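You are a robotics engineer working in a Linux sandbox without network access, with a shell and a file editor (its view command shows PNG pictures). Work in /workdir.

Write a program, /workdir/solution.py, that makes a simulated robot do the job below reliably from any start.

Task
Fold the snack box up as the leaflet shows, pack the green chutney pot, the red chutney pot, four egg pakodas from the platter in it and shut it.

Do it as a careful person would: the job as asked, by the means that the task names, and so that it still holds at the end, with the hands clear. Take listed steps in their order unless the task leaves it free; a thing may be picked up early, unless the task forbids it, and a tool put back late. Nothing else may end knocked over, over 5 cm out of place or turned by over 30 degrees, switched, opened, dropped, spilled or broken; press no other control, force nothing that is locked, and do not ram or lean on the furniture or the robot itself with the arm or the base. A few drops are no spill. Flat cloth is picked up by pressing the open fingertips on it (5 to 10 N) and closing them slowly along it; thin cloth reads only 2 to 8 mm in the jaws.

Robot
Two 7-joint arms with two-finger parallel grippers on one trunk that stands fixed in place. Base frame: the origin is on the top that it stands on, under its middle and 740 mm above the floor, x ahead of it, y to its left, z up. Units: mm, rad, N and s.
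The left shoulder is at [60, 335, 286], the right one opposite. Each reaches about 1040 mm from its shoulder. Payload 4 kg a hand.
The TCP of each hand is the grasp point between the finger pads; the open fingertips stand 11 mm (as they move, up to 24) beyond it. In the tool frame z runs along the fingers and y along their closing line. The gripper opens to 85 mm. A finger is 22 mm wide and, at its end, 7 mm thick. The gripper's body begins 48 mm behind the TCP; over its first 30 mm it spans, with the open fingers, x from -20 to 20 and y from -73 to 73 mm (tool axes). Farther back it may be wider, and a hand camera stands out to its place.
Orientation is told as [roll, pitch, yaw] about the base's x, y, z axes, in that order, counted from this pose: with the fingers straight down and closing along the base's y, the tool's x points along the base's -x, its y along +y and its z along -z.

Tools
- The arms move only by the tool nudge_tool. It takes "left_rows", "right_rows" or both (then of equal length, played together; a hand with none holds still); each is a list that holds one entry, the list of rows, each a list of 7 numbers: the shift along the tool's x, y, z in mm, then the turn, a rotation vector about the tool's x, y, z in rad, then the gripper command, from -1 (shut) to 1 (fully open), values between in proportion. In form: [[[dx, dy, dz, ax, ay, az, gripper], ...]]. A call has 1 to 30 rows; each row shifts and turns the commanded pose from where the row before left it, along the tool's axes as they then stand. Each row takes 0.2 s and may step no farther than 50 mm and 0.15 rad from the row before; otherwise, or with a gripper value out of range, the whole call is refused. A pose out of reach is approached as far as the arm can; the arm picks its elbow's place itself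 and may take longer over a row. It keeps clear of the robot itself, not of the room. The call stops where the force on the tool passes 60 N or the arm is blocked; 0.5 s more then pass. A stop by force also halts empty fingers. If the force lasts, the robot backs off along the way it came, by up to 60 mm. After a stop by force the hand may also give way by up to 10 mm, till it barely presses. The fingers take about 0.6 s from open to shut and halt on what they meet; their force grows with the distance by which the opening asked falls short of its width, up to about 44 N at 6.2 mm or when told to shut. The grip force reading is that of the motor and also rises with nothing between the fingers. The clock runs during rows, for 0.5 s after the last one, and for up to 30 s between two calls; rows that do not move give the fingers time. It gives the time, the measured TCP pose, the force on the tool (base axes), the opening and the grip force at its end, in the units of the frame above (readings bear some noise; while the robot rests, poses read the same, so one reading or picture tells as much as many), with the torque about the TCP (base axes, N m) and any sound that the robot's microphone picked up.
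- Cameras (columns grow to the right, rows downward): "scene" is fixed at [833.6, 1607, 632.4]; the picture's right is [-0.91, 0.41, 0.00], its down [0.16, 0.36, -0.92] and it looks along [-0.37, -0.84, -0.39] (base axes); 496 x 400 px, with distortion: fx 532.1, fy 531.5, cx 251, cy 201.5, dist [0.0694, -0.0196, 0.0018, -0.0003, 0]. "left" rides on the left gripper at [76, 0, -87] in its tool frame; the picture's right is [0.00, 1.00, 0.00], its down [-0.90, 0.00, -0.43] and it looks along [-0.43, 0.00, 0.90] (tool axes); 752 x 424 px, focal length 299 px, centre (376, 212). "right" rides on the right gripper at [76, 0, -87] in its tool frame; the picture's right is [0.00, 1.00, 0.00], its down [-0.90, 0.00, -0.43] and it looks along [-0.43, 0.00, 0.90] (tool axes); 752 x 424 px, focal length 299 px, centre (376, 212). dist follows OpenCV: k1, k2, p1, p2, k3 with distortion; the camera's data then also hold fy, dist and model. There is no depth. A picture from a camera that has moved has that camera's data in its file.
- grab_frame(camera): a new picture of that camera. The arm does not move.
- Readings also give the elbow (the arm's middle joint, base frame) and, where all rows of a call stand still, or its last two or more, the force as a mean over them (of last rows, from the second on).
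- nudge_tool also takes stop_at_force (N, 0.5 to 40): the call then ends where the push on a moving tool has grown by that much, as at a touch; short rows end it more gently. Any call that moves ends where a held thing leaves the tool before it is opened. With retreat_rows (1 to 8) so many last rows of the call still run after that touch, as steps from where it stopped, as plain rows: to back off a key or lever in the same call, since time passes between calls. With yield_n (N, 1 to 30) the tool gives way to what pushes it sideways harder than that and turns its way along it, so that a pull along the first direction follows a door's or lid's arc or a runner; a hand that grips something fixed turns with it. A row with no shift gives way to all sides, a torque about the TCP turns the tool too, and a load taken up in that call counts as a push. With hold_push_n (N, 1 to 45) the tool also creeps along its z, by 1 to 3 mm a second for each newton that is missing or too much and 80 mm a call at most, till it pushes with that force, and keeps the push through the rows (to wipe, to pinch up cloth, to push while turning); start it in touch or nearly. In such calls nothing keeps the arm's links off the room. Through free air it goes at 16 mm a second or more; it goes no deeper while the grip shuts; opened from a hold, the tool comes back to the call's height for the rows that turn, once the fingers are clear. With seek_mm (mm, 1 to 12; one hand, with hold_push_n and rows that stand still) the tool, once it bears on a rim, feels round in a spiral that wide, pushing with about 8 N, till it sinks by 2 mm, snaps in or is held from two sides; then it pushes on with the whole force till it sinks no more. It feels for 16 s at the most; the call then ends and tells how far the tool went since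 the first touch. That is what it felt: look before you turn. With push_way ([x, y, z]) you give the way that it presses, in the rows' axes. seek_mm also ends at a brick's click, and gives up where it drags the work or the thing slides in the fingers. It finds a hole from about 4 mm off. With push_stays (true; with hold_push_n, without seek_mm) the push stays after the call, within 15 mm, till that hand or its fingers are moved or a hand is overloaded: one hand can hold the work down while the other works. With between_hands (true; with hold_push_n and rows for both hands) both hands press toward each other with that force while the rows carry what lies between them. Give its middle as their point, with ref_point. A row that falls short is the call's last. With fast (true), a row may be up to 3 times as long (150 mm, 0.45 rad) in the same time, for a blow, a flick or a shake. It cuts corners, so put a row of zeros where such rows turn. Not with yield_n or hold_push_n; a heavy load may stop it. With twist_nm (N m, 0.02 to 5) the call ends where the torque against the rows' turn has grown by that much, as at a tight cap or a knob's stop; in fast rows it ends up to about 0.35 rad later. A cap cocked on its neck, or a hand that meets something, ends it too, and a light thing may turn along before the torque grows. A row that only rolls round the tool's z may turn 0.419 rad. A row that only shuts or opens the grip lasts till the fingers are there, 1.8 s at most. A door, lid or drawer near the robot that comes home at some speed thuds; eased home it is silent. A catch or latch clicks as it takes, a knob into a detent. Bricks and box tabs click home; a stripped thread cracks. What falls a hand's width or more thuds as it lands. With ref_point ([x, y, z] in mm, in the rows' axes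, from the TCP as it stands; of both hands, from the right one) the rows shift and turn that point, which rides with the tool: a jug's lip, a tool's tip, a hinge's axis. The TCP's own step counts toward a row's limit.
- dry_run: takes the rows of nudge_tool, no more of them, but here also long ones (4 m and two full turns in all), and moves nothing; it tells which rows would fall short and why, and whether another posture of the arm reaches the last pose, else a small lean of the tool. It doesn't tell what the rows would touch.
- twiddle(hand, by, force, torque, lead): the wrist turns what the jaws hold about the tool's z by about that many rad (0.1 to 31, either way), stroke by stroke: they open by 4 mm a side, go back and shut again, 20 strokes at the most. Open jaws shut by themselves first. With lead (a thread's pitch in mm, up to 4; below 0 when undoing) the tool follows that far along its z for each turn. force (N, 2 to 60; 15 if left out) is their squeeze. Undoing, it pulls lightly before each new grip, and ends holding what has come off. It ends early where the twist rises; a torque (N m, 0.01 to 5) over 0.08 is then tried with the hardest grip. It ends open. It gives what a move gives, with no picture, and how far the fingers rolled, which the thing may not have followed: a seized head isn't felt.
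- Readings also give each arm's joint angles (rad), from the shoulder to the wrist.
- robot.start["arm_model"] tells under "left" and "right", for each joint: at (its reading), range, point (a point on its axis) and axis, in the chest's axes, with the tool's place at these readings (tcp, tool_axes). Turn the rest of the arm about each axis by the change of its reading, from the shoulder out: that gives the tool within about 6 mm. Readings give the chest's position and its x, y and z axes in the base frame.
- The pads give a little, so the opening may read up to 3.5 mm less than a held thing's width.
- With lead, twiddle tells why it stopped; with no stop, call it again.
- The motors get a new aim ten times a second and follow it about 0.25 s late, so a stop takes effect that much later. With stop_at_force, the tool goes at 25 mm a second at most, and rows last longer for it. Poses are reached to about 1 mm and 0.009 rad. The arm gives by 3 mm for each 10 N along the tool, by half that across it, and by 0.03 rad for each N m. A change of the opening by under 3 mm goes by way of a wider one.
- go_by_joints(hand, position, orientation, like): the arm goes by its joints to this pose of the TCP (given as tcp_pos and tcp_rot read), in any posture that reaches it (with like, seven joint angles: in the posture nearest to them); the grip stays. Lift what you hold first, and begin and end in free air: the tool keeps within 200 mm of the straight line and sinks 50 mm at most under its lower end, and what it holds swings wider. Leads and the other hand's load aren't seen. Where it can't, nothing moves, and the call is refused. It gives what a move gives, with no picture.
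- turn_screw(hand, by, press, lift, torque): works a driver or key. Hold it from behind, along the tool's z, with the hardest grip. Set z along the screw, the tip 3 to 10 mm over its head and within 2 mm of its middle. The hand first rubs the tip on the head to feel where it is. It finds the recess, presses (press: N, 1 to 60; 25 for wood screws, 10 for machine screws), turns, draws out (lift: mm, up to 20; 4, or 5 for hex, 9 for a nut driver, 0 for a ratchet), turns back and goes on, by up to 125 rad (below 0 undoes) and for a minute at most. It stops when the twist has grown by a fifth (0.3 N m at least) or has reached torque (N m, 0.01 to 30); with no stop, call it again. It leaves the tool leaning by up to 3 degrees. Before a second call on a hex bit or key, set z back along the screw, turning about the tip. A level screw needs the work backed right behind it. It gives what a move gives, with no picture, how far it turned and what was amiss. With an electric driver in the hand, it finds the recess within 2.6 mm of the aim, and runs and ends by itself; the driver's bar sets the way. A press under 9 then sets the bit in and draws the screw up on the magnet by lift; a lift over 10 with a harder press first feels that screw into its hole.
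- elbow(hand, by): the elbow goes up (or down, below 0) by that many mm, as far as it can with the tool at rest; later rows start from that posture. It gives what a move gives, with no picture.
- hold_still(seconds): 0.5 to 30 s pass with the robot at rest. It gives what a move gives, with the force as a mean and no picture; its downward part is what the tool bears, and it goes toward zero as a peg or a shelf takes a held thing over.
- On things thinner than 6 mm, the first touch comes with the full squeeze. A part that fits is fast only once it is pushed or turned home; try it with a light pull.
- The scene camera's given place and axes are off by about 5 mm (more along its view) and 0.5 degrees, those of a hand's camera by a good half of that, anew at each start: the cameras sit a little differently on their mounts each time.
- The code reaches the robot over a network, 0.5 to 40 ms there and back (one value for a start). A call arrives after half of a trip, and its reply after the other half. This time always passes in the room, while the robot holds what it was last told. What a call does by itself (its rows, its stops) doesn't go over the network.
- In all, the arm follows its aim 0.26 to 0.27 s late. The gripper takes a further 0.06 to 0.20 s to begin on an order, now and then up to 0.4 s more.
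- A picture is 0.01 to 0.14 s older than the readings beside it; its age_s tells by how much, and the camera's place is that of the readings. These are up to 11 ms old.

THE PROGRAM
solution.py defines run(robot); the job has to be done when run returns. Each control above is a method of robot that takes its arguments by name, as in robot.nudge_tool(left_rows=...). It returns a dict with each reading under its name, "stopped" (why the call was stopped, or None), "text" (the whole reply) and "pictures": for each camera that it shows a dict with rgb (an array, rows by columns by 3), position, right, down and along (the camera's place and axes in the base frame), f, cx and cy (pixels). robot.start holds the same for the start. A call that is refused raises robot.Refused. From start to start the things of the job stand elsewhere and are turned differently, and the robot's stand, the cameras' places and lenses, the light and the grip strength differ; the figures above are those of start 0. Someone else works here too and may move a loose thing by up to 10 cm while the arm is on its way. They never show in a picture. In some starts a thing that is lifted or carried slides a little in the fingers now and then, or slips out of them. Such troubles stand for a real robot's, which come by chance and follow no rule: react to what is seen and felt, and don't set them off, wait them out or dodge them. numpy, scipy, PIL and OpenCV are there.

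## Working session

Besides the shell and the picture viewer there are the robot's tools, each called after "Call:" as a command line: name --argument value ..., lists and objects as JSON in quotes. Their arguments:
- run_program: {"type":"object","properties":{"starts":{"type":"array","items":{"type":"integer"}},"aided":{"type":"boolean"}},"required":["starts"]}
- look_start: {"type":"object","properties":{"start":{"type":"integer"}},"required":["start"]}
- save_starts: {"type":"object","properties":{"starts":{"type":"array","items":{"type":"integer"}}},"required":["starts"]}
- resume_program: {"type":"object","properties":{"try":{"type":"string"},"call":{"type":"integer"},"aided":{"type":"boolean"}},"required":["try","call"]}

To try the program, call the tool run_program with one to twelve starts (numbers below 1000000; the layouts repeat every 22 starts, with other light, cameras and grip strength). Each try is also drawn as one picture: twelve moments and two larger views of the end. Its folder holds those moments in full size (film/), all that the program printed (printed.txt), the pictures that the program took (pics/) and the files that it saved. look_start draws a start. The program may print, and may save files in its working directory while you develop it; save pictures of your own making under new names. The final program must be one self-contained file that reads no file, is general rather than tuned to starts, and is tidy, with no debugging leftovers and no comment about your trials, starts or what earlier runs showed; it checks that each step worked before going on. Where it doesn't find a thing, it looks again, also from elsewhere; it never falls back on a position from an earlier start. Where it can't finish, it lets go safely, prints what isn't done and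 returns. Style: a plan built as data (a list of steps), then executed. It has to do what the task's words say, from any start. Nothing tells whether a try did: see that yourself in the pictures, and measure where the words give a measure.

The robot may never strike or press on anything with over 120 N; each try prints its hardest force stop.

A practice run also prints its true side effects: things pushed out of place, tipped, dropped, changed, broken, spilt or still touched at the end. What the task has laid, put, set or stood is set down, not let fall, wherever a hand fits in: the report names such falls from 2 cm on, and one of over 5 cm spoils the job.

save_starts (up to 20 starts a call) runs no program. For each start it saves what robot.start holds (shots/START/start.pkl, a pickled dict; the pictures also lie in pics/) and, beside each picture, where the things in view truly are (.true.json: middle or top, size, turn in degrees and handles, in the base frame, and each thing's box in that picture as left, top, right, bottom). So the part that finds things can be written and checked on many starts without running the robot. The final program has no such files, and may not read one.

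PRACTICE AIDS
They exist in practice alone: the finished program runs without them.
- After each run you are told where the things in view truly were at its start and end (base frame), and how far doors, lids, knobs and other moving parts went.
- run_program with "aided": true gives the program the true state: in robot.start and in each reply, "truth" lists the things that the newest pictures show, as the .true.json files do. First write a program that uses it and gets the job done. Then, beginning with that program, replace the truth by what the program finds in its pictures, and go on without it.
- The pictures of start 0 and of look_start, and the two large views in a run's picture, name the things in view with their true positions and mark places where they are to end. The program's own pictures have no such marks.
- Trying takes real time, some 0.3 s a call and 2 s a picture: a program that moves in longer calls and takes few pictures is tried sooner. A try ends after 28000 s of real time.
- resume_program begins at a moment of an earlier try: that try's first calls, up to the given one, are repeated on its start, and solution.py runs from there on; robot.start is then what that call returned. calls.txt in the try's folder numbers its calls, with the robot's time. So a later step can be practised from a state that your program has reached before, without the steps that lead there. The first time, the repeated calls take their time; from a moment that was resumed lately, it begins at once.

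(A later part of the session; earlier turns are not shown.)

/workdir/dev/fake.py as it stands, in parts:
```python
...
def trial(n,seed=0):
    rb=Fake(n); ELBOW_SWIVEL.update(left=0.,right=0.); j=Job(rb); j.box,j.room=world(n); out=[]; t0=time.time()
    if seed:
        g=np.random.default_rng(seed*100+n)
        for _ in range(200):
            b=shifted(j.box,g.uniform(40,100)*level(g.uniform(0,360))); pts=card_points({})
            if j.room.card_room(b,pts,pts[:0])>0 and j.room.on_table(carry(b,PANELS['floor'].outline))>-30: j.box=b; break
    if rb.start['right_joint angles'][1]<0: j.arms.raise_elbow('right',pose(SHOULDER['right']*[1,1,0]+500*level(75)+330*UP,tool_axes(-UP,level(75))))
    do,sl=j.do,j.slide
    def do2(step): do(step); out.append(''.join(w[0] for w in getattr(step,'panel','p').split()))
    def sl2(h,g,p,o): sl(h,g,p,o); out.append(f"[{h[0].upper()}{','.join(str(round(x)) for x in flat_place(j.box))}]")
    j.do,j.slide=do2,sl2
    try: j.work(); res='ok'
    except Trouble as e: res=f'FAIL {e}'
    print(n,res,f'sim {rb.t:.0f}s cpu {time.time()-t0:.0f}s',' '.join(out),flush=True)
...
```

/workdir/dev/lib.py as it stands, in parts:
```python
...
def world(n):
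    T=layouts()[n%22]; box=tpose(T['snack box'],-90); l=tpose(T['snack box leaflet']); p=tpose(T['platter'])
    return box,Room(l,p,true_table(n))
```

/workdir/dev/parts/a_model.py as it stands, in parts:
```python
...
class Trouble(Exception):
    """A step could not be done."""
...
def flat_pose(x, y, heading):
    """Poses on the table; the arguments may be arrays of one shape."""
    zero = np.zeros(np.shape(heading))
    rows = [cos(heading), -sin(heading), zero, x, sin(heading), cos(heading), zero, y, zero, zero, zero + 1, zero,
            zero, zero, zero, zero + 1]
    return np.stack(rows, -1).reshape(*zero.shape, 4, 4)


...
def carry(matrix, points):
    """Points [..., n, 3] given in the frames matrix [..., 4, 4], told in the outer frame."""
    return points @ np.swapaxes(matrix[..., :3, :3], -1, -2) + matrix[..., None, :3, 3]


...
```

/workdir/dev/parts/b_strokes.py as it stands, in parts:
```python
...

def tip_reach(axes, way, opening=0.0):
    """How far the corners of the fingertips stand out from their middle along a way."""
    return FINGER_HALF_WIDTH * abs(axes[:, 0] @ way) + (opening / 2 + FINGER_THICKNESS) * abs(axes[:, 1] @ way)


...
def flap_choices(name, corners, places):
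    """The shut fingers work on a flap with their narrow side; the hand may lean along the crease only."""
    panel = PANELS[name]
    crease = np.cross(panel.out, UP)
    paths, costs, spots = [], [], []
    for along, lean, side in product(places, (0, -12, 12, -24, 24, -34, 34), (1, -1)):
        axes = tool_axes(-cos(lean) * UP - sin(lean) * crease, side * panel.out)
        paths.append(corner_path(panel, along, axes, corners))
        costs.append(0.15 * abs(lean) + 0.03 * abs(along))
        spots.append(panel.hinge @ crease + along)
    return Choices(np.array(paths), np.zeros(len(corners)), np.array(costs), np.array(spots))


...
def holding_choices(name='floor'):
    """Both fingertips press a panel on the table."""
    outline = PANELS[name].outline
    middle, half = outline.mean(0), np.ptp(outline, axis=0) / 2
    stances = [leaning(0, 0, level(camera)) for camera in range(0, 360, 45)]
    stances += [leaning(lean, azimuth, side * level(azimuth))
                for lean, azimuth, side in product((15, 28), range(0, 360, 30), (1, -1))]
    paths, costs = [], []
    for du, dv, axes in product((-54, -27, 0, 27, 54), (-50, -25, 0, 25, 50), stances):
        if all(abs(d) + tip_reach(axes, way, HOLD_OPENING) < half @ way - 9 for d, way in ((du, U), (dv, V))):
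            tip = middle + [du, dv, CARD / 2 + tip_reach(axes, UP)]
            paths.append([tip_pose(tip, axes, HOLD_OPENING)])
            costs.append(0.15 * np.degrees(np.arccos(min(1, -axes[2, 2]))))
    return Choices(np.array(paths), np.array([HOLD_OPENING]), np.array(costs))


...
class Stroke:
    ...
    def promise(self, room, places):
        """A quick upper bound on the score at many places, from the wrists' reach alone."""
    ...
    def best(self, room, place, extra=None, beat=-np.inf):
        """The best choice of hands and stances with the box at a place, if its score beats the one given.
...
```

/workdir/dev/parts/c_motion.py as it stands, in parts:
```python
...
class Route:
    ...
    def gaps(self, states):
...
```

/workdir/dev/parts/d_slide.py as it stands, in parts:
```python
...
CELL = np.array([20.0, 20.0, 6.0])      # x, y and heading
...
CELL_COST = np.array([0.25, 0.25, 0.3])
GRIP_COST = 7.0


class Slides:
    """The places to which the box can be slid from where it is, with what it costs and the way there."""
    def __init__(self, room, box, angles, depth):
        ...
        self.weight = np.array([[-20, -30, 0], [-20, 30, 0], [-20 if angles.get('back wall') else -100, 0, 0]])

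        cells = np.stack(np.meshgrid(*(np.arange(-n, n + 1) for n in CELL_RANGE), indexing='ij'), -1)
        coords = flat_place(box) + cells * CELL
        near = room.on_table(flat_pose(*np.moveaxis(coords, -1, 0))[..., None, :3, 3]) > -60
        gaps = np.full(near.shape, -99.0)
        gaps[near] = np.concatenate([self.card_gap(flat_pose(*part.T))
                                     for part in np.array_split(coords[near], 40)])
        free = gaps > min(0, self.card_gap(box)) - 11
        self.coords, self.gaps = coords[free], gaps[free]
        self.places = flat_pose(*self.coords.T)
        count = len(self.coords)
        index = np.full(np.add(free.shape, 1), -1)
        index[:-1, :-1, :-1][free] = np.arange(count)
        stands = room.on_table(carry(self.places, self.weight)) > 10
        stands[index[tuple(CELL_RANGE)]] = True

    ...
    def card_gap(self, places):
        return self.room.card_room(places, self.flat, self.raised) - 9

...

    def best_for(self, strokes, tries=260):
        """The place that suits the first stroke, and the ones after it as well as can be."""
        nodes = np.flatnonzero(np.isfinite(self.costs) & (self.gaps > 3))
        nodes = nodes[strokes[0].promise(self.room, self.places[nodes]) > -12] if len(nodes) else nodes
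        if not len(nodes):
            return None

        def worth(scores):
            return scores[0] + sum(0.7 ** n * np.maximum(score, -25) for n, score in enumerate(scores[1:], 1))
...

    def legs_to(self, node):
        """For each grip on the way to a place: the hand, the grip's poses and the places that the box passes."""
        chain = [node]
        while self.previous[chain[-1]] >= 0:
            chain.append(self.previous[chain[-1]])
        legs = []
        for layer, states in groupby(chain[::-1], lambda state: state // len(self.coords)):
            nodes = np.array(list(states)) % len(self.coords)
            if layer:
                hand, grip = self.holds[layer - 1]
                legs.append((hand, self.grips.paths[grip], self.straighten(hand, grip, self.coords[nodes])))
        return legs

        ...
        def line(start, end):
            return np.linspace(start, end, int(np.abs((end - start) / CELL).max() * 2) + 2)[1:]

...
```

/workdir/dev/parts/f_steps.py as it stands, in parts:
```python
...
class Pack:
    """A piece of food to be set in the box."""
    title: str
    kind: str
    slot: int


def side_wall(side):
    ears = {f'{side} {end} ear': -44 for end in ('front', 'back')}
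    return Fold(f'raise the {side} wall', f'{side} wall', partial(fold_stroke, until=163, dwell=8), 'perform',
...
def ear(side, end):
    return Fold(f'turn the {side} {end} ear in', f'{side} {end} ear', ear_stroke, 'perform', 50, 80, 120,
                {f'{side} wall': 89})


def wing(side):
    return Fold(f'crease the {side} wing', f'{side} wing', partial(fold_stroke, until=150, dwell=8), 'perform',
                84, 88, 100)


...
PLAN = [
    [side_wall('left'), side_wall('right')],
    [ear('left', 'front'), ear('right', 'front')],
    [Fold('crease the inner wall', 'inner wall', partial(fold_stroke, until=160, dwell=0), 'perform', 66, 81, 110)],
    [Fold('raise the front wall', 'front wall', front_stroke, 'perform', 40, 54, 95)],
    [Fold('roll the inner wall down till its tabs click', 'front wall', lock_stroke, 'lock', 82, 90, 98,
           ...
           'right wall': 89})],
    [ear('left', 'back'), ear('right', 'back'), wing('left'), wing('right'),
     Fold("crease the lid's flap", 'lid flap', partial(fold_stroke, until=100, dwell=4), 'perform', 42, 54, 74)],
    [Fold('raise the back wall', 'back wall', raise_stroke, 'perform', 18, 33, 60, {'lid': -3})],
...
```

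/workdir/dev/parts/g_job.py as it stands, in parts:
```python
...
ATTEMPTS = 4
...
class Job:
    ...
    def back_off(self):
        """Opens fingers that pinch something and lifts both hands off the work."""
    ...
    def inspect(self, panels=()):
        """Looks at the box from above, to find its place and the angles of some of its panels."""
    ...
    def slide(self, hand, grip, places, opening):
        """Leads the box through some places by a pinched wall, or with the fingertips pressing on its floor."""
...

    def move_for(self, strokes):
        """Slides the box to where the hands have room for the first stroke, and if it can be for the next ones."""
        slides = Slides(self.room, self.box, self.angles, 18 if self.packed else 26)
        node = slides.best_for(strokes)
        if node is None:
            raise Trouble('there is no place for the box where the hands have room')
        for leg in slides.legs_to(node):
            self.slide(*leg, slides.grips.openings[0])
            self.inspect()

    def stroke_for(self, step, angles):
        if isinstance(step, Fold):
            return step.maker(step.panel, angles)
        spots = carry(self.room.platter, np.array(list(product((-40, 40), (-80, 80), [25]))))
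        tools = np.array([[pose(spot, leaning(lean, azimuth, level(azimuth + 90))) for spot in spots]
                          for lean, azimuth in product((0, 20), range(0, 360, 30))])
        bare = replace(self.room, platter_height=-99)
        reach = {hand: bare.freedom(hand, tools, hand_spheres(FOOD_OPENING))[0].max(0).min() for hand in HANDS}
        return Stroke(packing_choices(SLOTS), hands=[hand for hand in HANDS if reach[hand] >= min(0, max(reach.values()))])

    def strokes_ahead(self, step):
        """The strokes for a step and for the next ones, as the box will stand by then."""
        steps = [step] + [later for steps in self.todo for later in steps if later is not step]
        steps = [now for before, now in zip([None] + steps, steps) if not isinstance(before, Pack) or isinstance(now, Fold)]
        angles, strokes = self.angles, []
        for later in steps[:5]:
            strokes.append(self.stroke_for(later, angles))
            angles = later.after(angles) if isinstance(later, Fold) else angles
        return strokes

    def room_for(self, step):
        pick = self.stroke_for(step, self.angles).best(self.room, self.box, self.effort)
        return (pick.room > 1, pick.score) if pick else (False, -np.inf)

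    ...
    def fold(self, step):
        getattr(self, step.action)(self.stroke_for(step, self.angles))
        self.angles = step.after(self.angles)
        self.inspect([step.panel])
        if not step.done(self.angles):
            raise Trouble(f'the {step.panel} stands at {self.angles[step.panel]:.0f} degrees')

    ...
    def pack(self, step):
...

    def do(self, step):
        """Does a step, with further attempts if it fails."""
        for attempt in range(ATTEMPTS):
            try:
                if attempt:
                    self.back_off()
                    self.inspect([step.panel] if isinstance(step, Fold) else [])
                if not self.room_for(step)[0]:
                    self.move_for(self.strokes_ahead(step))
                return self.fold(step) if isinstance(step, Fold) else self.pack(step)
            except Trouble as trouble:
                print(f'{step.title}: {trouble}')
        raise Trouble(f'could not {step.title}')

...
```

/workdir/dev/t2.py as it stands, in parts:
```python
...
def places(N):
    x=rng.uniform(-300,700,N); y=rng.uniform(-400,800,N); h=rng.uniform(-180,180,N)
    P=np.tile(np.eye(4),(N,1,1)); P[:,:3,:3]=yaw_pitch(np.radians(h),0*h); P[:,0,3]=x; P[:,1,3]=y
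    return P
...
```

```bash
cd /workdir && python - <<'EOF'
p='dev/parts/d_slide.py'
s=open(p).read()
i=s.index('    def best_for'); j=s.index('    def legs_to')
s=s[:i]+'''    def best_for(self, due, later, tries=400):
        """The place that suits at least one of the strokes that are due, and all strokes as well as can be."""
        strokes, weights = due + later, np.r_[np.ones(len(due)), 0.7 ** np.arange(1, len(later) + 1)]
        nodes = np.flatnonzero(np.isfinite(self.costs) & ((self.gaps > 3) | (self.costs == 0)))
        hopes = np.array([stroke.promise(self.room, self.places[nodes]) for stroke in strokes]).T
        hopes[hopes < -12] = MISFIT
        bounds = np.where(hopes[:, :len(due)].max(1) > MISFIT, hopes @ weights - 0.3 * self.costs[nodes], -np.inf)
        found, beat = None, -np.inf
        for attempt in range(tries):
            at = bounds.argmax() if attempt else self.costs[nodes].argmin()
            if attempt and bounds[at] <= beat + 2:
                break
            scores = hopes[at].copy()
            for index in np.flatnonzero(scores > MISFIT):
                pick = strokes[index].best(self.room, self.places[nodes[at]])
                scores[index] = pick.score if pick and pick.room > 3 else MISFIT
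                value = scores @ weights - 0.3 * self.costs[nodes[at]]
                if value < beat:
                    break
            else:
                if scores[:len(due)].max() > MISFIT:
                    found, beat = nodes[at], value
            apart = np.linalg.norm((self.coords[nodes] - self.coords[nodes[at]]) / CELL * [1, 1, 0.6], axis=1)
            bounds -= min((hopes[at] - scores) @ weights, 40) * 0.5 * np.exp(-(apart / 2) ** 2)
            bounds[at] = -np.inf
        return found

'''+s[j:]
s=s.replace("GRIP_COST = 7.0\n","GRIP_COST = 7.0\nMISFIT = -40.0      # the score of a stroke for which the hands have no room\n")
open(p,'w').write(s)

p='dev/parts/g_job.py'
s=open(p).read()
i=s.index('    def move_for'); j=s.index('    def stroke_for')
s=s[:i]+'''    def move_box(self):
        """Slides the box to where the hands have room for the steps that are due, and for the next ones too."""
        due = [self.stroke_for(step, self.angles) for step in self.todo[0]]
        angles, later = self.angles, []
        for before, steps in zip(self.todo, self.todo[1:]):
            for step in before:
                angles = step.after(angles)
            if len(later) < 5 and not isinstance(before[0], Pack) or isinstance(steps[0], Fold):
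                later += [self.stroke_for(step, angles) for step in steps]
            if len(later) >= 5:
                break
        slides = Slides(self.room, self.box, self.angles, 18 if self.packed else 26)
        node = slides.best_for(due, later[:5])
        if node is None:
            raise Trouble('there is no place for the box where the hands have room')
        for leg in slides.legs_to(node):
            self.slide(*leg, slides.grips.openings[0])
            self.inspect()

'''+s[j:]
i=s.index('    def strokes_ahead'); j=s.index('    def room_for')
s=s[:i]+s[j:]
i=s.index('    def do(self, step)')
s=s[:i]+'''    def next_step(self):
        """The due step that is easiest here. The box is moved first if a step does not fit, as early as can be,
        since it gets about less easily with each panel that stands up."""
        steps = self.todo[0]
        fits = [self.room_for(step) for step in steps]
        if not (all if steps in PLAN else any)(fit for fit, _ in fits):
            self.move_box()
            fits = [self.room_for(step) for step in steps]
        return steps[fits.index(max(fits))]

    def tick_off(self, step):
        self.todo[0].remove(step)
        if not self.todo[0]:
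            self.todo.pop(0)

    def work(self):
        failures = 0
        while self.todo:
            step = None
            try:
                step = self.next_step()
                self.fold(step) if isinstance(step, Fold) else self.pack(step)
                self.tick_off(step)
                failures = 0
            except Trouble as trouble:
                print(f'{step.title if step else "move the box"}: {trouble}')
                failures += 1
                if failures == ATTEMPTS:
                    raise
                self.back_off()
                self.inspect()
'''
open(p,'w').write(s)
p='dev/parts/f_steps.py'
s=open(p).read()
s=s.replace('''    kind: str
    slot: int
''','''    kind: str
    slot: int

    def after(self, angles):
        return angles
''')
open(p,'w').write(s)
p='dev/fake.py'
s=open(p).read()
s=s.replace("do,sl=j.do,j.slide","do,sl=j.tick_off,j.slide").replace("j.do,j.slide=do2,sl2","j.tick_off,j.slide=do2,sl2")
open(p,'w').write(s)
EOF
export OMP_NUM_THREADS=1 && (python dev/fake.py 0 1 2 3 4 5 6 7 8 9 10 > /tmp/f0.txt 2>&1 & python dev/fake.py 11 12 13 14 15 16 17 18 19 20 21 > /tmp/f1.txt 2>&1; wait); cat /tmp/f0.txt /tmp/f1.txt
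```

```text
0 ok sim 457s cpu 34s [R255,400,28] rw lw rfe lfe iw fw fw [L475,440,4] rw lf lw rbe [L335,500,-92] lbe bw p p p p p p l
1 ok sim 528s cpu 68s [R163,173,-66] rw lw [R243,213,-96] lfe rfe iw fw fw [R243,13,-90] lf rbe lbe lw [R223,373,90] rw [R203,113,144] bw p p p p p p l
2 ok sim 498s cpu 38s [L279,468,52] rw lw rfe lfe iw fw [L239,328,22] fw [L239,248,-110] lf rbe lw rw [L279,508,-98] lbe bw p p p p p p l
3 ok sim 472s cpu 36s [L287,352,29] rw lw rfe lfe iw fw fw [L507,352,-13] lw rw lf rbe [L287,512,-85] lbe bw p p p p p p l
4 ok sim 485s cpu 39s [L162,-178,62] lw rw [L222,-78,80] lfe rfe iw fw fw [R182,42,92] lbe lf rw rbe lw bw [R282,42,80] p p p p p p l
5 ok sim 479s cpu 35s [L267,400,19] rw lw rfe lfe iw fw fw [L247,300,-107] lf rbe lw rw [L307,440,-119] lbe bw p p p p p p l
6 ok sim 466s cpu 33s [L285,381,-10] lw rw lfe rfe iw fw fw [R405,341,-46] rbe rw lw [L385,361,32] lbe lf bw p p p p p p l
7 ok sim 491s cpu 38s [L282,472,44] rw lw rfe lfe iw fw [L282,332,26] fw [L242,292,-112] lf rbe rw lw [L322,432,-112] lbe bw p p p p p p l
8 ok sim 463s cpu 26s rw lw rfe lfe iw fw fw [L446,374,28] lf rw lbe rbe lw [L346,474,-80] bw p p p p p p l
9 ok sim 699s cpu 142s [L-123,-342,173] [R137,-542,-85] lw rw [R117,-522,-91] lfe rfe iw fw [R-43,-482,167] fw [R237,-522,-1] lw lbe lf [R197,-522,83] rbe [R-43,-482,167] rw bw [R237,-542,89] p p p p p p l
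10 ok sim 493s cpu 34s [L239,435,-39] rw lw [L259,355,27] rfe lfe iw fw fw [L199,255,-117] lf rw lw [L299,495,-81] lbe rbe bw p p p p p p l
11 ok sim 479s cpu 36s [R253,343,13] rw lw rfe lfe iw fw fw [R193,223,-137] lf rw lw rbe [L273,503,-101] lbe bw p p p p p p l
12 ok sim 480s cpu 37s [R257,318,7] rw lw rfe lfe iw fw fw [R437,358,25] lbe lf lw rw rbe [L377,418,-29] bw p p p p p p l
13 ok sim 473s cpu 33s [R314,434,13] rw lw rfe lfe iw fw fw [L254,254,-125] lf rbe lw rw lbe bw [L334,474,-77] p p p p p p l
14 ok sim 491s cpu 36s [L275,461,38] rw lw rfe lfe iw fw [L255,361,26] fw [L235,301,-112] lf lw rbe rw [L335,481,-82] lbe bw p p p p p p l
15 ok sim 485s cpu 45s [R258,440,39] rw lw rfe lfe iw fw [L298,340,33] fw [L238,220,-105] lf rw rbe lw [L338,500,-93] lbe bw p p p p p p l
16 ok sim 488s cpu 43s [R262,437,37] rw lw rfe lfe iw fw [L302,337,37] fw [L222,217,-113] lf lw rw rbe [L322,437,-119] lbe bw p p p p p p l
17 ok sim 477s cpu 37s [R245,342,15] rw lw rfe lfe iw fw fw [L265,222,-117] lf rbe rw lw [L345,462,-87] lbe bw p p p p p p l
18 ok sim 495s cpu 36s [L261,396,35] rw lw rfe lfe iw fw fw [L261,516,-103] lbe rbe [L301,656,83] lf lw rw [L281,516,-91] bw p p p p p p l
19 ok sim 462s cpu 34s [R293,348,30] rw lw rfe lfe iw fw fw [L253,248,-126] lf rw rbe lw lbe bw [L393,488,-90] p p p p p p l
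move the box: there is no place for the box where the hands have room
move the box: there is no place for the box where the hands have room
move the box: there is no place for the box where the hands have room
move the box: there is no place for the box where the hands have room
20 FAIL there is no place for the box where the hands have room sim 345s cpu 48s [R239,400,30] rw lw [R239,380,30] rfe [R239,380,36] lfe iw fw fw [L259,500,-66] rbe lbe [L259,520,66] lf lw
21 ok sim 460s cpu 24s rw lw rfe lfe iw fw fw [L214,223,-124] lw lf rbe rw [L294,503,-82] lbe bw p p p p p p l
```

```bash
cd /workdir && cat > /tmp/dbg2.py <<'EOF'
exec(open('/workdir/dev/lib.py').read())
box,room=world(20); ELBOW_SWIVEL['right']=-78
ang={}
for steps in PLAN[:5]:
    for st in steps: ang=st.after(ang)
box=flat_pose(239,380,36)
sl=Slides(room,box,ang,26)
nodes=np.flatnonzero(np.isfinite(sl.costs)&(sl.gaps>3)); print(len(sl.costs),len(nodes))
g=np.random.default_rng(0)
img=np.full((900,900,3),255,np.uint8); P=lambda p:np.c_[(p[:,0]+200),900-(p[:,1]+100)].astype(np.int32)
cv2.polylines(img,[P(carry(room.platter,np.array([[1,1,0],[1,-1,0],[-1,-1,0],[-1,1,0]])*PLATTER)),P(carry(room.leaflet,np.array([[1,1,0],[1,-1,0],[-1,-1,0],[-1,1,0]])*LEAFLET))],True,(0,0,0))
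for s_ in STAND[STAND[:,2]<200]: cv2.circle(img,tuple(map(int,P(s_[None])[0])),int(s_[3]),(0,0,0))
for st,col in zip(PLAN[5][2:],((255,0,0),(0,0,255),(0,160,0))):
    S=st.maker(st.panel,ang); pr=S.promise(room,sl.places[nodes]); c=nodes[pr>-12]; res=[]
    for n in g.permutation(c)[:500]:
        p=S.best(room,sl.places[n]); res.append((p.room if p else -99,p.score if p else -99,sl.costs[n],*sl.coords[n]))
        if p and p.room>3:
            q=P(carry(sl.places[n],np.array([[0,0,0],[-230,0,0.]]))); cv2.line(img,tuple(map(int,q[0])),tuple(map(int,q[1])),col); cv2.circle(img,tuple(map(int,q[1])),3,col,-1)
    res=np.array(res); print(st.panel,len(c),(res[:,0]>3).sum()); print(res[np.argsort(-res[:,1])[:4]])
cv2.imwrite('dev/v.png',img)
EOF
python /tmp/dbg2.py
```

```text
8362 910
left wing 267 21
[[ 22.   14.2  14.2 239.  600.   90. ]
 [ 20.5  11.    8.4 239.  340.   24. ]
 [ 16.7   5.5  13.7 239.  580.   84. ]
 [ 11.9   2.5   8.6 219.  360.   30. ]]
right wing 14 0
[[  1.7  -7.4  10.4 339.  460.   30. ]
 [-99.  -99.   11.  159.  500.   66. ]
 [-99.  -99.   14.2 239.  600.   90. ]
 [-99.  -99.   10.8 159.  480.   66. ]]
lid flap 214 97
[[ 22.   17.8  14.2 239.  600.   90. ]
 [ 22.   17.8  13.7 239.  580.   84. ]
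 [ 21.6  16.   13.  219.  560.   84. ]
 [ 20.8  15.2  11.8 219.  560.   78. ]]
```

View /workdir/dev/v.png

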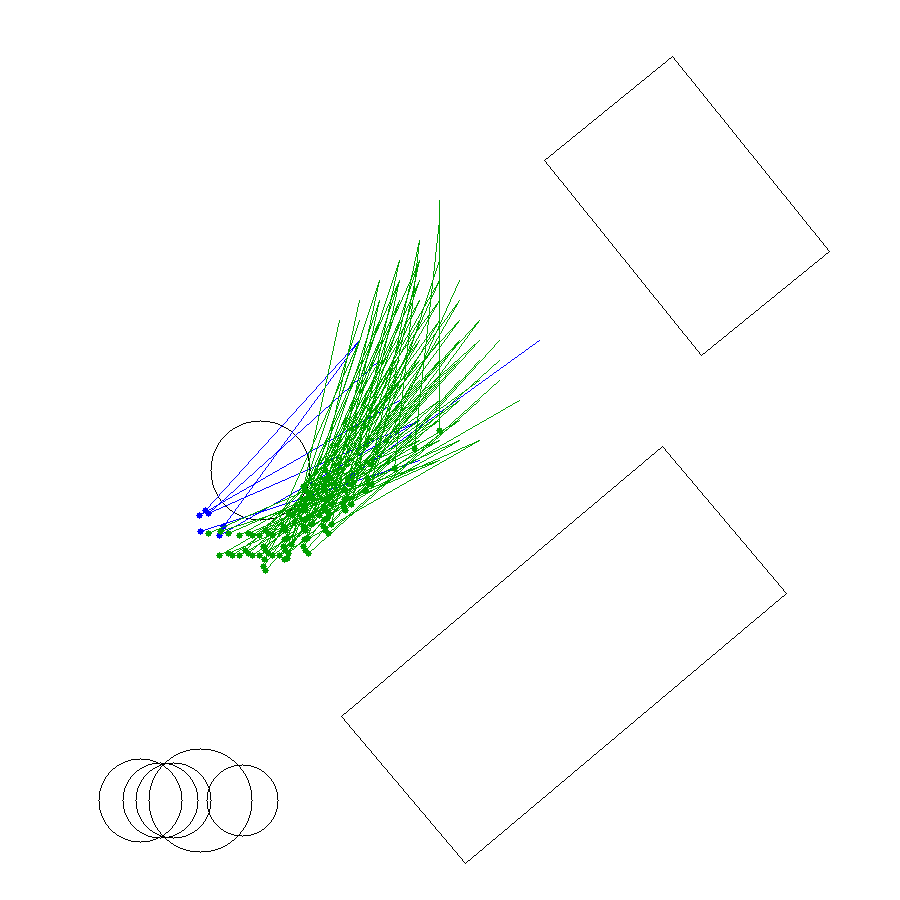

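```bash
cd /workdir && python - <<'EOF'
p='dev/parts/b_strokes.py'
s=open(p).read()
s=s.replace("product(places, (0, -12, 12, -24, 24, -34, 34), (1, -1))","product(places, (0, -12, 12, -24, 24, -34, 34, -44, 44), (1, -1))")
s=s.replace("costs.append(0.15 * abs(lean) + 0.03 * abs(along))","costs.append(lean_cost(lean) + 0.03 * abs(along))")
s=s.replace("product((15, 28), range(0, 360, 30), (1, -1))","product((15, 28, 40), range(0, 360, 30), (1, -1))")
s=s.replace("costs.append(0.15 * np.degrees(np.arccos(min(1, -axes[2, 2]))))","costs.append(lean_cost(np.degrees(np.arccos(min(1, -axes[2, 2])))))")
s=s.replace('''def tip_reach(''','''def lean_cost(lean):
    return 0.15 * abs(lean) + 0.6 * max(abs(lean) - 34, 0)


def tip_reach(''')
open(p,'w').write(s)
EOF
python /tmp/dbg2.py
```

```text
8362 910
left wing 323 82
[[ 22.   14.2  14.2 239.  600.   90. ]
 [ 20.5  11.    8.4 239.  340.   24. ]
 [ 21.6   8.4  10.1 159.  460.   54. ]
 [ 20.    7.3  13.7 239.  580.   84. ]]
right wing 21 0
[[  1.7  -7.4  10.4 339.  460.   30. ]
 [-99.  -99.   11.  159.  460.   66. ]
 [-99.  -99.   11.  179.  520.   66. ]
 [-99.  -99.    9.4 319.  480.   36. ]]
lid flap 248 184
[[ 22.   17.8  14.2 239.  600.   90. ]
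 [ 22.   17.8  13.7 239.  580.   84. ]
 [ 21.6  16.   13.  219.  560.   84. ]
 [ 20.8  15.2  11.8 219.  560.   78. ]]
```

```bash
cd /workdir && sed -i "s/^box=flat_pose(239,380,36)/box=flat_pose(239,380,36); ang=PLAN[5][1].after(PLAN[5][0].after(ang))/; s/\[:500\]/[:900]/" /tmp/dbg2.py && cat >> /tmp/dbg2.py <<'EOF'
S=PLAN[5][3].maker('right wing',ang)
al=np.arange(len(sl.costs)); pr=S.promise(room,sl.places); c=al[(pr>-12)&(sl.gaps>0)]; res=[]
for n in g.permutation(c)[:1200]:
    p=S.best(room,sl.places[n]); res.append((p.room if p else -99,p.score if p else -99,sl.costs[n],*sl.coords[n],sl.gaps[n]))
res=np.array(res); print('all',len(c),(res[:,0]>3).sum()); print(res[np.argsort(-res[:,1])[:40]])
EOF
python /tmp/dbg2.py
```

```text
9213 1057
left wing 324 62
[[ 22.   14.2  14.2 239.  600.   90. ]
 [ 20.5  11.    8.3 239.  340.   24. ]
 [ 21.6   8.4  10.3 159.  460.   54. ]
 [ 19.8   6.6   9.6 179.  440.   48. ]]
right wing 21 1
[[ 19.4  10.7  10.4 339.  460.   30. ]
 [-99.  -99.   10.8 159.  480.   66. ]
 [-99.  -99.   10.2 199.  500.   60. ]
 [-99.  -99.    9.6 339.  420.   24. ]]
lid flap 248 186
[[ 22.   17.8  14.2 239.  600.   90. ]
 [ 22.   17.8  13.7 239.  580.   84. ]
 [ 21.6  16.   13.  219.  560.   84. ]
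 [ 22.   16.   11.1 239.  540.   72. ]]
all 864 359
[[  22.    18.     inf  -41.   180.    48.     5.6]
 [  22.    18.     inf  -61.   200.    54.    24.9]
 [  22.    16.1    inf   39.   500.   156.     0.1]
 [  22.    16.1    inf   59.   500.   156.     5. ]
 [  22.    14.7    inf   59.   520.   150.    10.3]
 [  22.    14.5    inf -141.   320.   108.    49.2]
 [  22.    14.4    inf   59.   520.   144.     7.4]
 [  22.    14.4    inf   79.   540.   144.     9.5]
 [  22.    14.4    inf   79.   540.   138.     9.2]
 [  22.    14.2    inf   99.   560.   132.    14.9]
 [  22.    14.2    inf   99.   540.   132.     1.6]
 [  20.    14.     inf  -41.   200.    54.    16.3]
 [  22.    13.8    inf   79.   540.   150.    12.5]
 [  22.    13.8    inf  159.   600.   132.     8. ]
 [  22.    13.8    inf   99.   560.   144.    11.6]
 [  22.    13.8    inf   99.   560.   138.    11.3]
 [  22.    13.8    inf  119.   580.   138.    13.4]
 [  22.    13.8    inf  119.   560.   138.     0.2]
 [  22.    13.8    inf  139.   580.   132.     5.9]
 [  22.    13.8    inf  119.   560.   132.     3.8]
 [  22.    13.8    inf  159.   620.   126.    19.3]
 [  22.    13.8    inf  179.   620.   126.     8.2]
 [  22.    13.8    inf  159.   600.   126.     6. ]
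 [  22.    13.8    inf  139.   580.   138.     2.3]
 [  22.    13.8    inf  139.   600.   132.    19.2]
 [  21.7   13.4    inf  119.   580.   132.    17. ]
 [  22.    13.3    inf  239.   640.    90.     8.8]
 [  21.4   13.1    inf  119.   560.   144.     0.5]
 [  21.    12.9    inf   99.   540.   150.     1.4]
 [  21.    12.9    inf  219.   660.   114.     5.2]
 [  21.    12.9    inf  179.   620.   120.     7.8]
 [  21.    12.9    inf  139.   600.   138.     6. ]
 [  21.    12.9    inf  199.   640.   120.     8.9]
 [  21.    12.9    inf  179.   640.   126.     2.5]
 [  21.    12.9    inf  179.   640.   120.    21.1]
 [  21.    12.9    inf  199.   640.   114.     9.6]
 [  21.    12.9    inf  159.   620.   132.     5.5]
 [  21.    12.9    inf  139.   580.   126.     3.9]
 [  21.    12.9    inf  139.   600.   126.    17.2]
 [  22.    12.9    inf  199.   660.   114.    20.8]]
```

```bash
cd /workdir && python - <<'EOF'
p='dev/parts/d_slide.py'
s=open(p).read()
s=s.replace('''        strokes, weights = due + later, np.r_[np.ones(len(due)), 0.7 ** np.arange(1, len(later) + 1)]
''','''        strokes = due + later
''').replace('''        hopes[hopes < -12] = MISFIT
''','''        hopes[hopes < -12] = MISFIT
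        weights = np.r_[1 + 90 / (20 + (hopes[:, :len(due)] > MISFIT).sum(0)), 0.8 ** np.arange(1, len(later) + 1)]
''').replace('''and all strokes as well as can be."""''','''and all strokes as well as can be. Those
        for which there are few places count most."""''').replace("self.flat, self.raised) - 9","self.flat, self.raised) - 7").replace("min(0, self.card_gap(box)) - 11","min(0, self.card_gap(box)) - 9").replace("(self.gaps > 3)","(self.gaps > 1)")
open(p,'w').write(s)
p='dev/parts/f_steps.py'
s=open(p).read()
s=s.replace('''    [ear('left', 'back'), ear('right', 'back'), wing('left'), wing('right'),
''','''    [ear('left', 'back'), ear('right', 'back')],
    [wing('left'), wing('right'),
''')
open(p,'w').write(s)
EOF
export OMP_NUM_THREADS=1 && (python dev/fake.py 0 1 2 3 4 5 6 7 8 9  > /tmp/f0.txt 2>&1 & python dev/fake.py 10 11 12 13 14 15 16 17 18 19 20 21 > /tmp/f1.txt 2>&1; wait); cat /tmp/f0.txt /tmp/f1.txt
```

```text
Still running in the background as job /tmp/bash_jobs.1000/3e2d7b86315f (pid 7392).
```

```bash
cd /workdir && cat /tmp/f0.txt /tmp/f1.txt; ls runs/054_start8 runs/055_start8 | head -60
```

```text
0 ok sim 527s cpu 55s [L315,500,52] lw rw rfe lfe iw fw [L275,360,22] fw [L255,600,70] [L235,420,-170] lbe [L375,520,46] [L515,440,10] rbe rw lf lw [L335,500,-92] bw p p p p p p l
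1 ok sim 512s cpu 56s [R163,193,-60] lw rw lfe rfe iw fw fw [R243,13,-90] rbe lbe [R223,273,-78] lf lw rw bw [R243,53,-84] p p p p p p l
2 ok sim 526s cpu 47s [L279,468,52] rw lw rfe lfe iw fw [L239,328,22] fw [R239,248,-104] rbe [L299,348,52] lbe rw lf lw bw p p p p p p [L259,468,-56] l
3 ok sim 490s cpu 44s [L287,352,29] rw lw rfe lfe iw fw fw [R407,372,5] lbe rbe [L227,252,-109] lf rw lw bw [L307,532,-79] p p p p p p l
4 ok sim 483s cpu 39s [L162,-158,56] lw rw rfe lfe iw fw fw [R282,42,62] rbe lbe rw lw lf bw p p p p p p [R242,-18,38] l
5 ok sim 475s cpu 38s [L267,380,31] rw lw rfe lfe iw fw fw [L267,300,-113] rbe lbe lf rw lw bw [L367,440,-95] p p p p p p l
6 ok sim 477s cpu 43s [L285,381,-10] lw rw lfe rfe iw fw fw [R405,361,-28] rbe lbe [L205,261,-118] lf rw lw bw [L325,481,-70] p p p p p p l
7 ok sim 489s cpu 46s [R282,432,20] rw lw rfe lfe iw fw fw [L402,392,14] rbe lbe [L202,252,-106] lf rw lw bw [L342,492,-94] p p p p p p l
8 ok sim 458s cpu 27s rw lw rfe lfe iw fw fw [L446,374,28] lbe rbe rw lf lw [L346,474,-80] bw p p p p p p l
9 ok sim 681s cpu 151s [L-123,-342,173] [R77,-542,-103] lw rw lfe rfe iw fw [R-43,-502,167] fw [R237,-542,-7] lbe [R-43,-542,-169] rbe [R-43,-502,167] rw lf [R197,-502,-7] lw bw p p p p p p [R197,-522,65] l
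move the box: there is no free way for the hands
10 ok sim 571s cpu 90s [L219,355,3] lw rw [R239,435,51] rfe lfe iw fw [L279,315,27] fw [R319,335,33] lbe [L259,295,-51] [R-61,155,-153] rbe [R-1,175,-105] [R199,255,-117] lf rw lw bw [L259,515,-105] p p p p p p l
11 ok sim 486s cpu 35s [R253,343,13] rw lw rfe lfe iw fw fw [L213,443,169] [R213,383,-173] rbe lbe lf lw rw bw [L313,523,-83] p p p p p p l
12 ok sim 458s cpu 34s [R257,318,7] rw lw rfe lfe iw fw fw [R457,358,25] lbe rbe rw lf lw [L377,418,-29] bw p p p p p p l
13 ok sim 462s cpu 34s [R314,414,19] rw lw rfe lfe iw fw fw [L274,254,-125] rbe lbe lw lf rw bw [L334,474,-77] p p p p p p l
14 ok sim 513s cpu 51s [R275,441,20] rw lw rfe lfe iw fw fw [L235,281,-112] rbe [L275,321,38] lbe [L235,301,-112] lf rw lw bw [L335,481,-82] p p p p p p l
15 ok sim 474s cpu 57s [L278,480,45] rw lw rfe lfe iw fw [L238,220,-111] fw rbe [L318,360,51] lbe lf lw rw bw p p p p p p l
16 ok sim 521s cpu 67s [L262,457,43] rw lw rfe lfe iw fw [L222,217,-113] fw rbe [L282,317,49] lbe [L242,257,-95] lf rw lw bw [L342,497,-95] p p p p p p l
17 ok sim 513s cpu 48s [R245,342,9] rw lw rfe lfe iw fw fw [R225,162,-117] rbe [L325,302,39] lbe lw rw lf bw p p p p p p [L305,442,-57] l
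18 ok sim 530s cpu 59s [L261,436,53] rw lw rfe lfe iw fw [L281,356,35] fw [L381,436,17] rbe [L281,356,35] lbe [L261,376,-67] [R221,316,-109] lf rw [R201,276,-121] lw bw [L301,536,-79] p p p p p p l
19 ok sim 469s cpu 38s [R293,348,30] rw lw rfe lfe iw fw fw [L253,248,-126] rbe lbe lf rw lw bw [L393,488,-90] p p p p p p l
20 ok sim 512s cpu 46s [L239,400,24] rw lw rfe lfe iw fw fw [R359,420,18] lbe [L319,440,-18] rbe [L359,420,18] rw lw [L239,600,90] lf [L239,500,-84] bw p p p p p p l
runs/054_start8:
calls.txt
film
film.png
log.pkl
p01_scene.pkl
p01_scene.png
p02_scene.pkl
p02_scene.png
p03_scene.pkl
p03_scene.png
p04_scene.pkl
p04_scene.png
p05_scene.pkl
p05_scene.png
p06_scene.pkl
p06_scene.png
p07_scene.pkl
p07_scene.png
p08_scene.pkl
p08_scene.png
p09_scene.pkl
p09_scene.png
p10_scene.pkl
p10_scene.png
pics
printed.txt
solution.py
state_304.pkl
state_309.pkl
state_311.pkl
state_313.pkl
state_315.pkl
state_317.pkl
state_319.pkl
state_321.pkl
state_324.pkl
state_326.pkl

runs/055_start8:
calls.txt
film
film.png
log.pkl
p01_scene.pkl
p01_scene.png
p02_scene.pkl
p02_scene.png
p03_scene.pkl
p03_scene.png
p04_scene.pkl
p04_scene.png
p05_scene.pkl
p05_scene.png
p06_scene.pkl
p06_scene.png
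p07_scene.pkl
p07_scene.png
p08_scene.pkl
p08_scene.png
```

```bash
cd /workdir && cat /tmp/f1.txt | tail -1; python - <<'EOF'
import json,glob
t=json.load(open(glob.glob('shots/8/pics/*scene.true.json')[0]))
for x in t['things']: print({k:v for k,v in x.items() if k not in('box',)})
import pickle
s=pickle.load(open('shots/8/start.pkl','rb')); print(s.keys()); print({k:(v if k!='rgb' else v.shape) for k,v in s['pictures']['scene'].items()}); print({k:(v if k!='rgb' else v.shape) for k,v in s['pictures']['left'].items()})
EOF
```

```text
21 ok sim 484s cpu 34s rw lw rfe lfe iw fw fw [L394,383,8] lbe rbe [L194,223,-106] lf rw lw bw [L254,523,-106] p p p p p p l
{'name': 'snack box', 'centre': [266.0, 394.0, 2.0], 'size': [173.0, 183.0, 3.0], 'yaw': 112.0, 'tilt': 0, 'foot_top_z': [0.0, 3.0]}
{'name': 'green chutney pot', 'centre': [663.0, 569.0, 26.0], 'size': [46.0, 46.0, 27.0], 'yaw': -129.0, 'tilt': 0, 'foot_top_z': [12.0, 39.0]}
{'name': 'snack box inside', 'top': [264.0, 394.0, 3.0], 'size': [146.0, 146.0], 'yaw': 112.0}
{'name': 'red chutney pot', 'centre': [614.0, 508.0, 26.0], 'size': [46.0, 46.0, 27.0], 'yaw': -129.0, 'tilt': 0, 'foot_top_z': [12.0, 39.0]}
{'name': 'egg pakoda', 'centre': [490.0, 610.0, 25.0], 'size': [42.0, 38.0, 26.0], 'yaw': 121.0, 'tilt': 0, 'foot_top_z': [12.0, 38.0]}
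{'name': 'egg pakoda', 'centre': [598.0, 622.0, 25.0], 'size': [42.0, 38.0, 26.0], 'yaw': -169.0, 'tilt': 0, 'foot_top_z': [12.0, 38.0]}
{'name': 'egg pakoda', 'centre': [540.0, 670.0, 25.0], 'size': [42.0, 38.0, 26.0], 'yaw': 51.0, 'tilt': 0, 'foot_top_z': [12.0, 38.0]}
{'name': 'egg pakoda', 'centre': [549.0, 562.0, 25.0], 'size': [42.0, 38.0, 26.0], 'yaw': -99.0, 'tilt': 0, 'foot_top_z': [12.0, 38.0]}
{'name': 'snack box right front ear', 'centre': [334.0, 542.0, 2.0], 'handles': [[356.0, 547.0, 2.0]], 'moves': 'turns', 'axis': [0.37, -0.93, 0.0], 'pivot': [306.0, 532.0, 2.0], 'now': -0.0, 'shut_open': [90.0, 0.0]}
{'name': 'platter', 'centre': [578.0, 588.0, 6.0], 'size': [165.0, 250.0, 12.0], 'yaw': -129.0, 'tilt': 0, 'foot_top_z': [0.0, 12.0]}
{'name': 'snack box inner wall', 'centre': [431.0, 459.0, 2.0], 'handles': [[448.0, 466.0, 2.0]], 'moves': 'turns', 'axis': [0.37, -0.93, 0.0], 'pivot': [406.0, 450.0, 2.0], 'now': -0.0, 'shut_open': [90.0, 0.0]}
{'name': 'snack box wall top', 'centre': [403.0, 449.0, 2.0], 'moves': 'turns', 'axis': [0.37, -0.93, 0.0], 'pivot': [400.0, 447.0, 2.0], 'now': -0.0, 'shut_open': [90.0, 0.0]}
{'name': 'snack box front wall', 'centre': [376.0, 438.0, 2.0], 'moves': 'turns', 'axis': [0.37, -0.93, 0.0], 'pivot': [351.0, 428.0, 2.0], 'now': -0.0, 'shut_open': [90.0, 0.0]}
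{'name': 'snack box right side', 'centre': [224.0, 499.0, 2.0], 'moves': 'turns', 'axis': [0.93, 0.37, 0.0], 'pivot': [234.0, 475.0, 2.0], 'now': 0.0, 'shut_open': [90.0, 0.0]}
{'name': 'snack box left front ear', 'centre': [416.0, 332.0, 2.0], 'handles': [[434.0, 350.0, 2.0]], 'moves': 'turns', 'axis': [0.37, -0.93, 0.0], 'pivot': [389.0, 321.0, 2.0], 'now': -0.0, 'shut_open': [90.0, 0.0]}
{'name': 'snack box leaflet', 'centre': [442.0, 99.0, 133.0], 'size': [420.0, 193.0, 265.0], 'yaw': -145.0, 'tilt': 0, 'foot_top_z': [0.0, 265.0]}
dict_keys(['stopped', 'text', 'clock', 'left_tcp_pos', 'left_tcp_rot', 'left_ft_force', 'left_wrist_torque', 'left_opening', 'left_finger_force', 'left_joint angles', 'left_elbow', 'right_tcp_pos', 'right_tcp_rot', 'right_ft_force', 'right_wrist_torque', 'right_opening', 'right_finger_force', 'right_joint angles', 'right_elbow', 'chest position', 'chest axes', 'pictures', 'arm_model'])
{'position': array([ 741.5, 1189.8,  559.1]), 'right': array([-0.8925,  0.451 ,  0.    ]), 'down': array([ 0.2145,  0.4244, -0.8797]), 'along': array([-0.3967, -0.7851, -0.4756]), 'f': 532.1, 'cx': 251.0, 'cy': 201.5, 'fy': 531.5, 'dist': array([ 0.0694, -0.0196,  0.0018, -0.0003,  0.    ]), 'model': 'radial', 'age_s': 0.07, 'rgb': (400, 496, 3)}
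{'position': array([363. , 611.9, 329.8]), 'right': array([ 2.e-04,  1.e+00, -6.e-04]), 'down': array([9.025e-01, 1.000e-04, 4.307e-01]), 'along': array([ 4.307e-01, -7.000e-04, -9.025e-01]), 'f': 299.1, 'cx': 376.0, 'cy': 212.0, 'age_s': 0.052, 'rgb': (424, 752, 3)}
```

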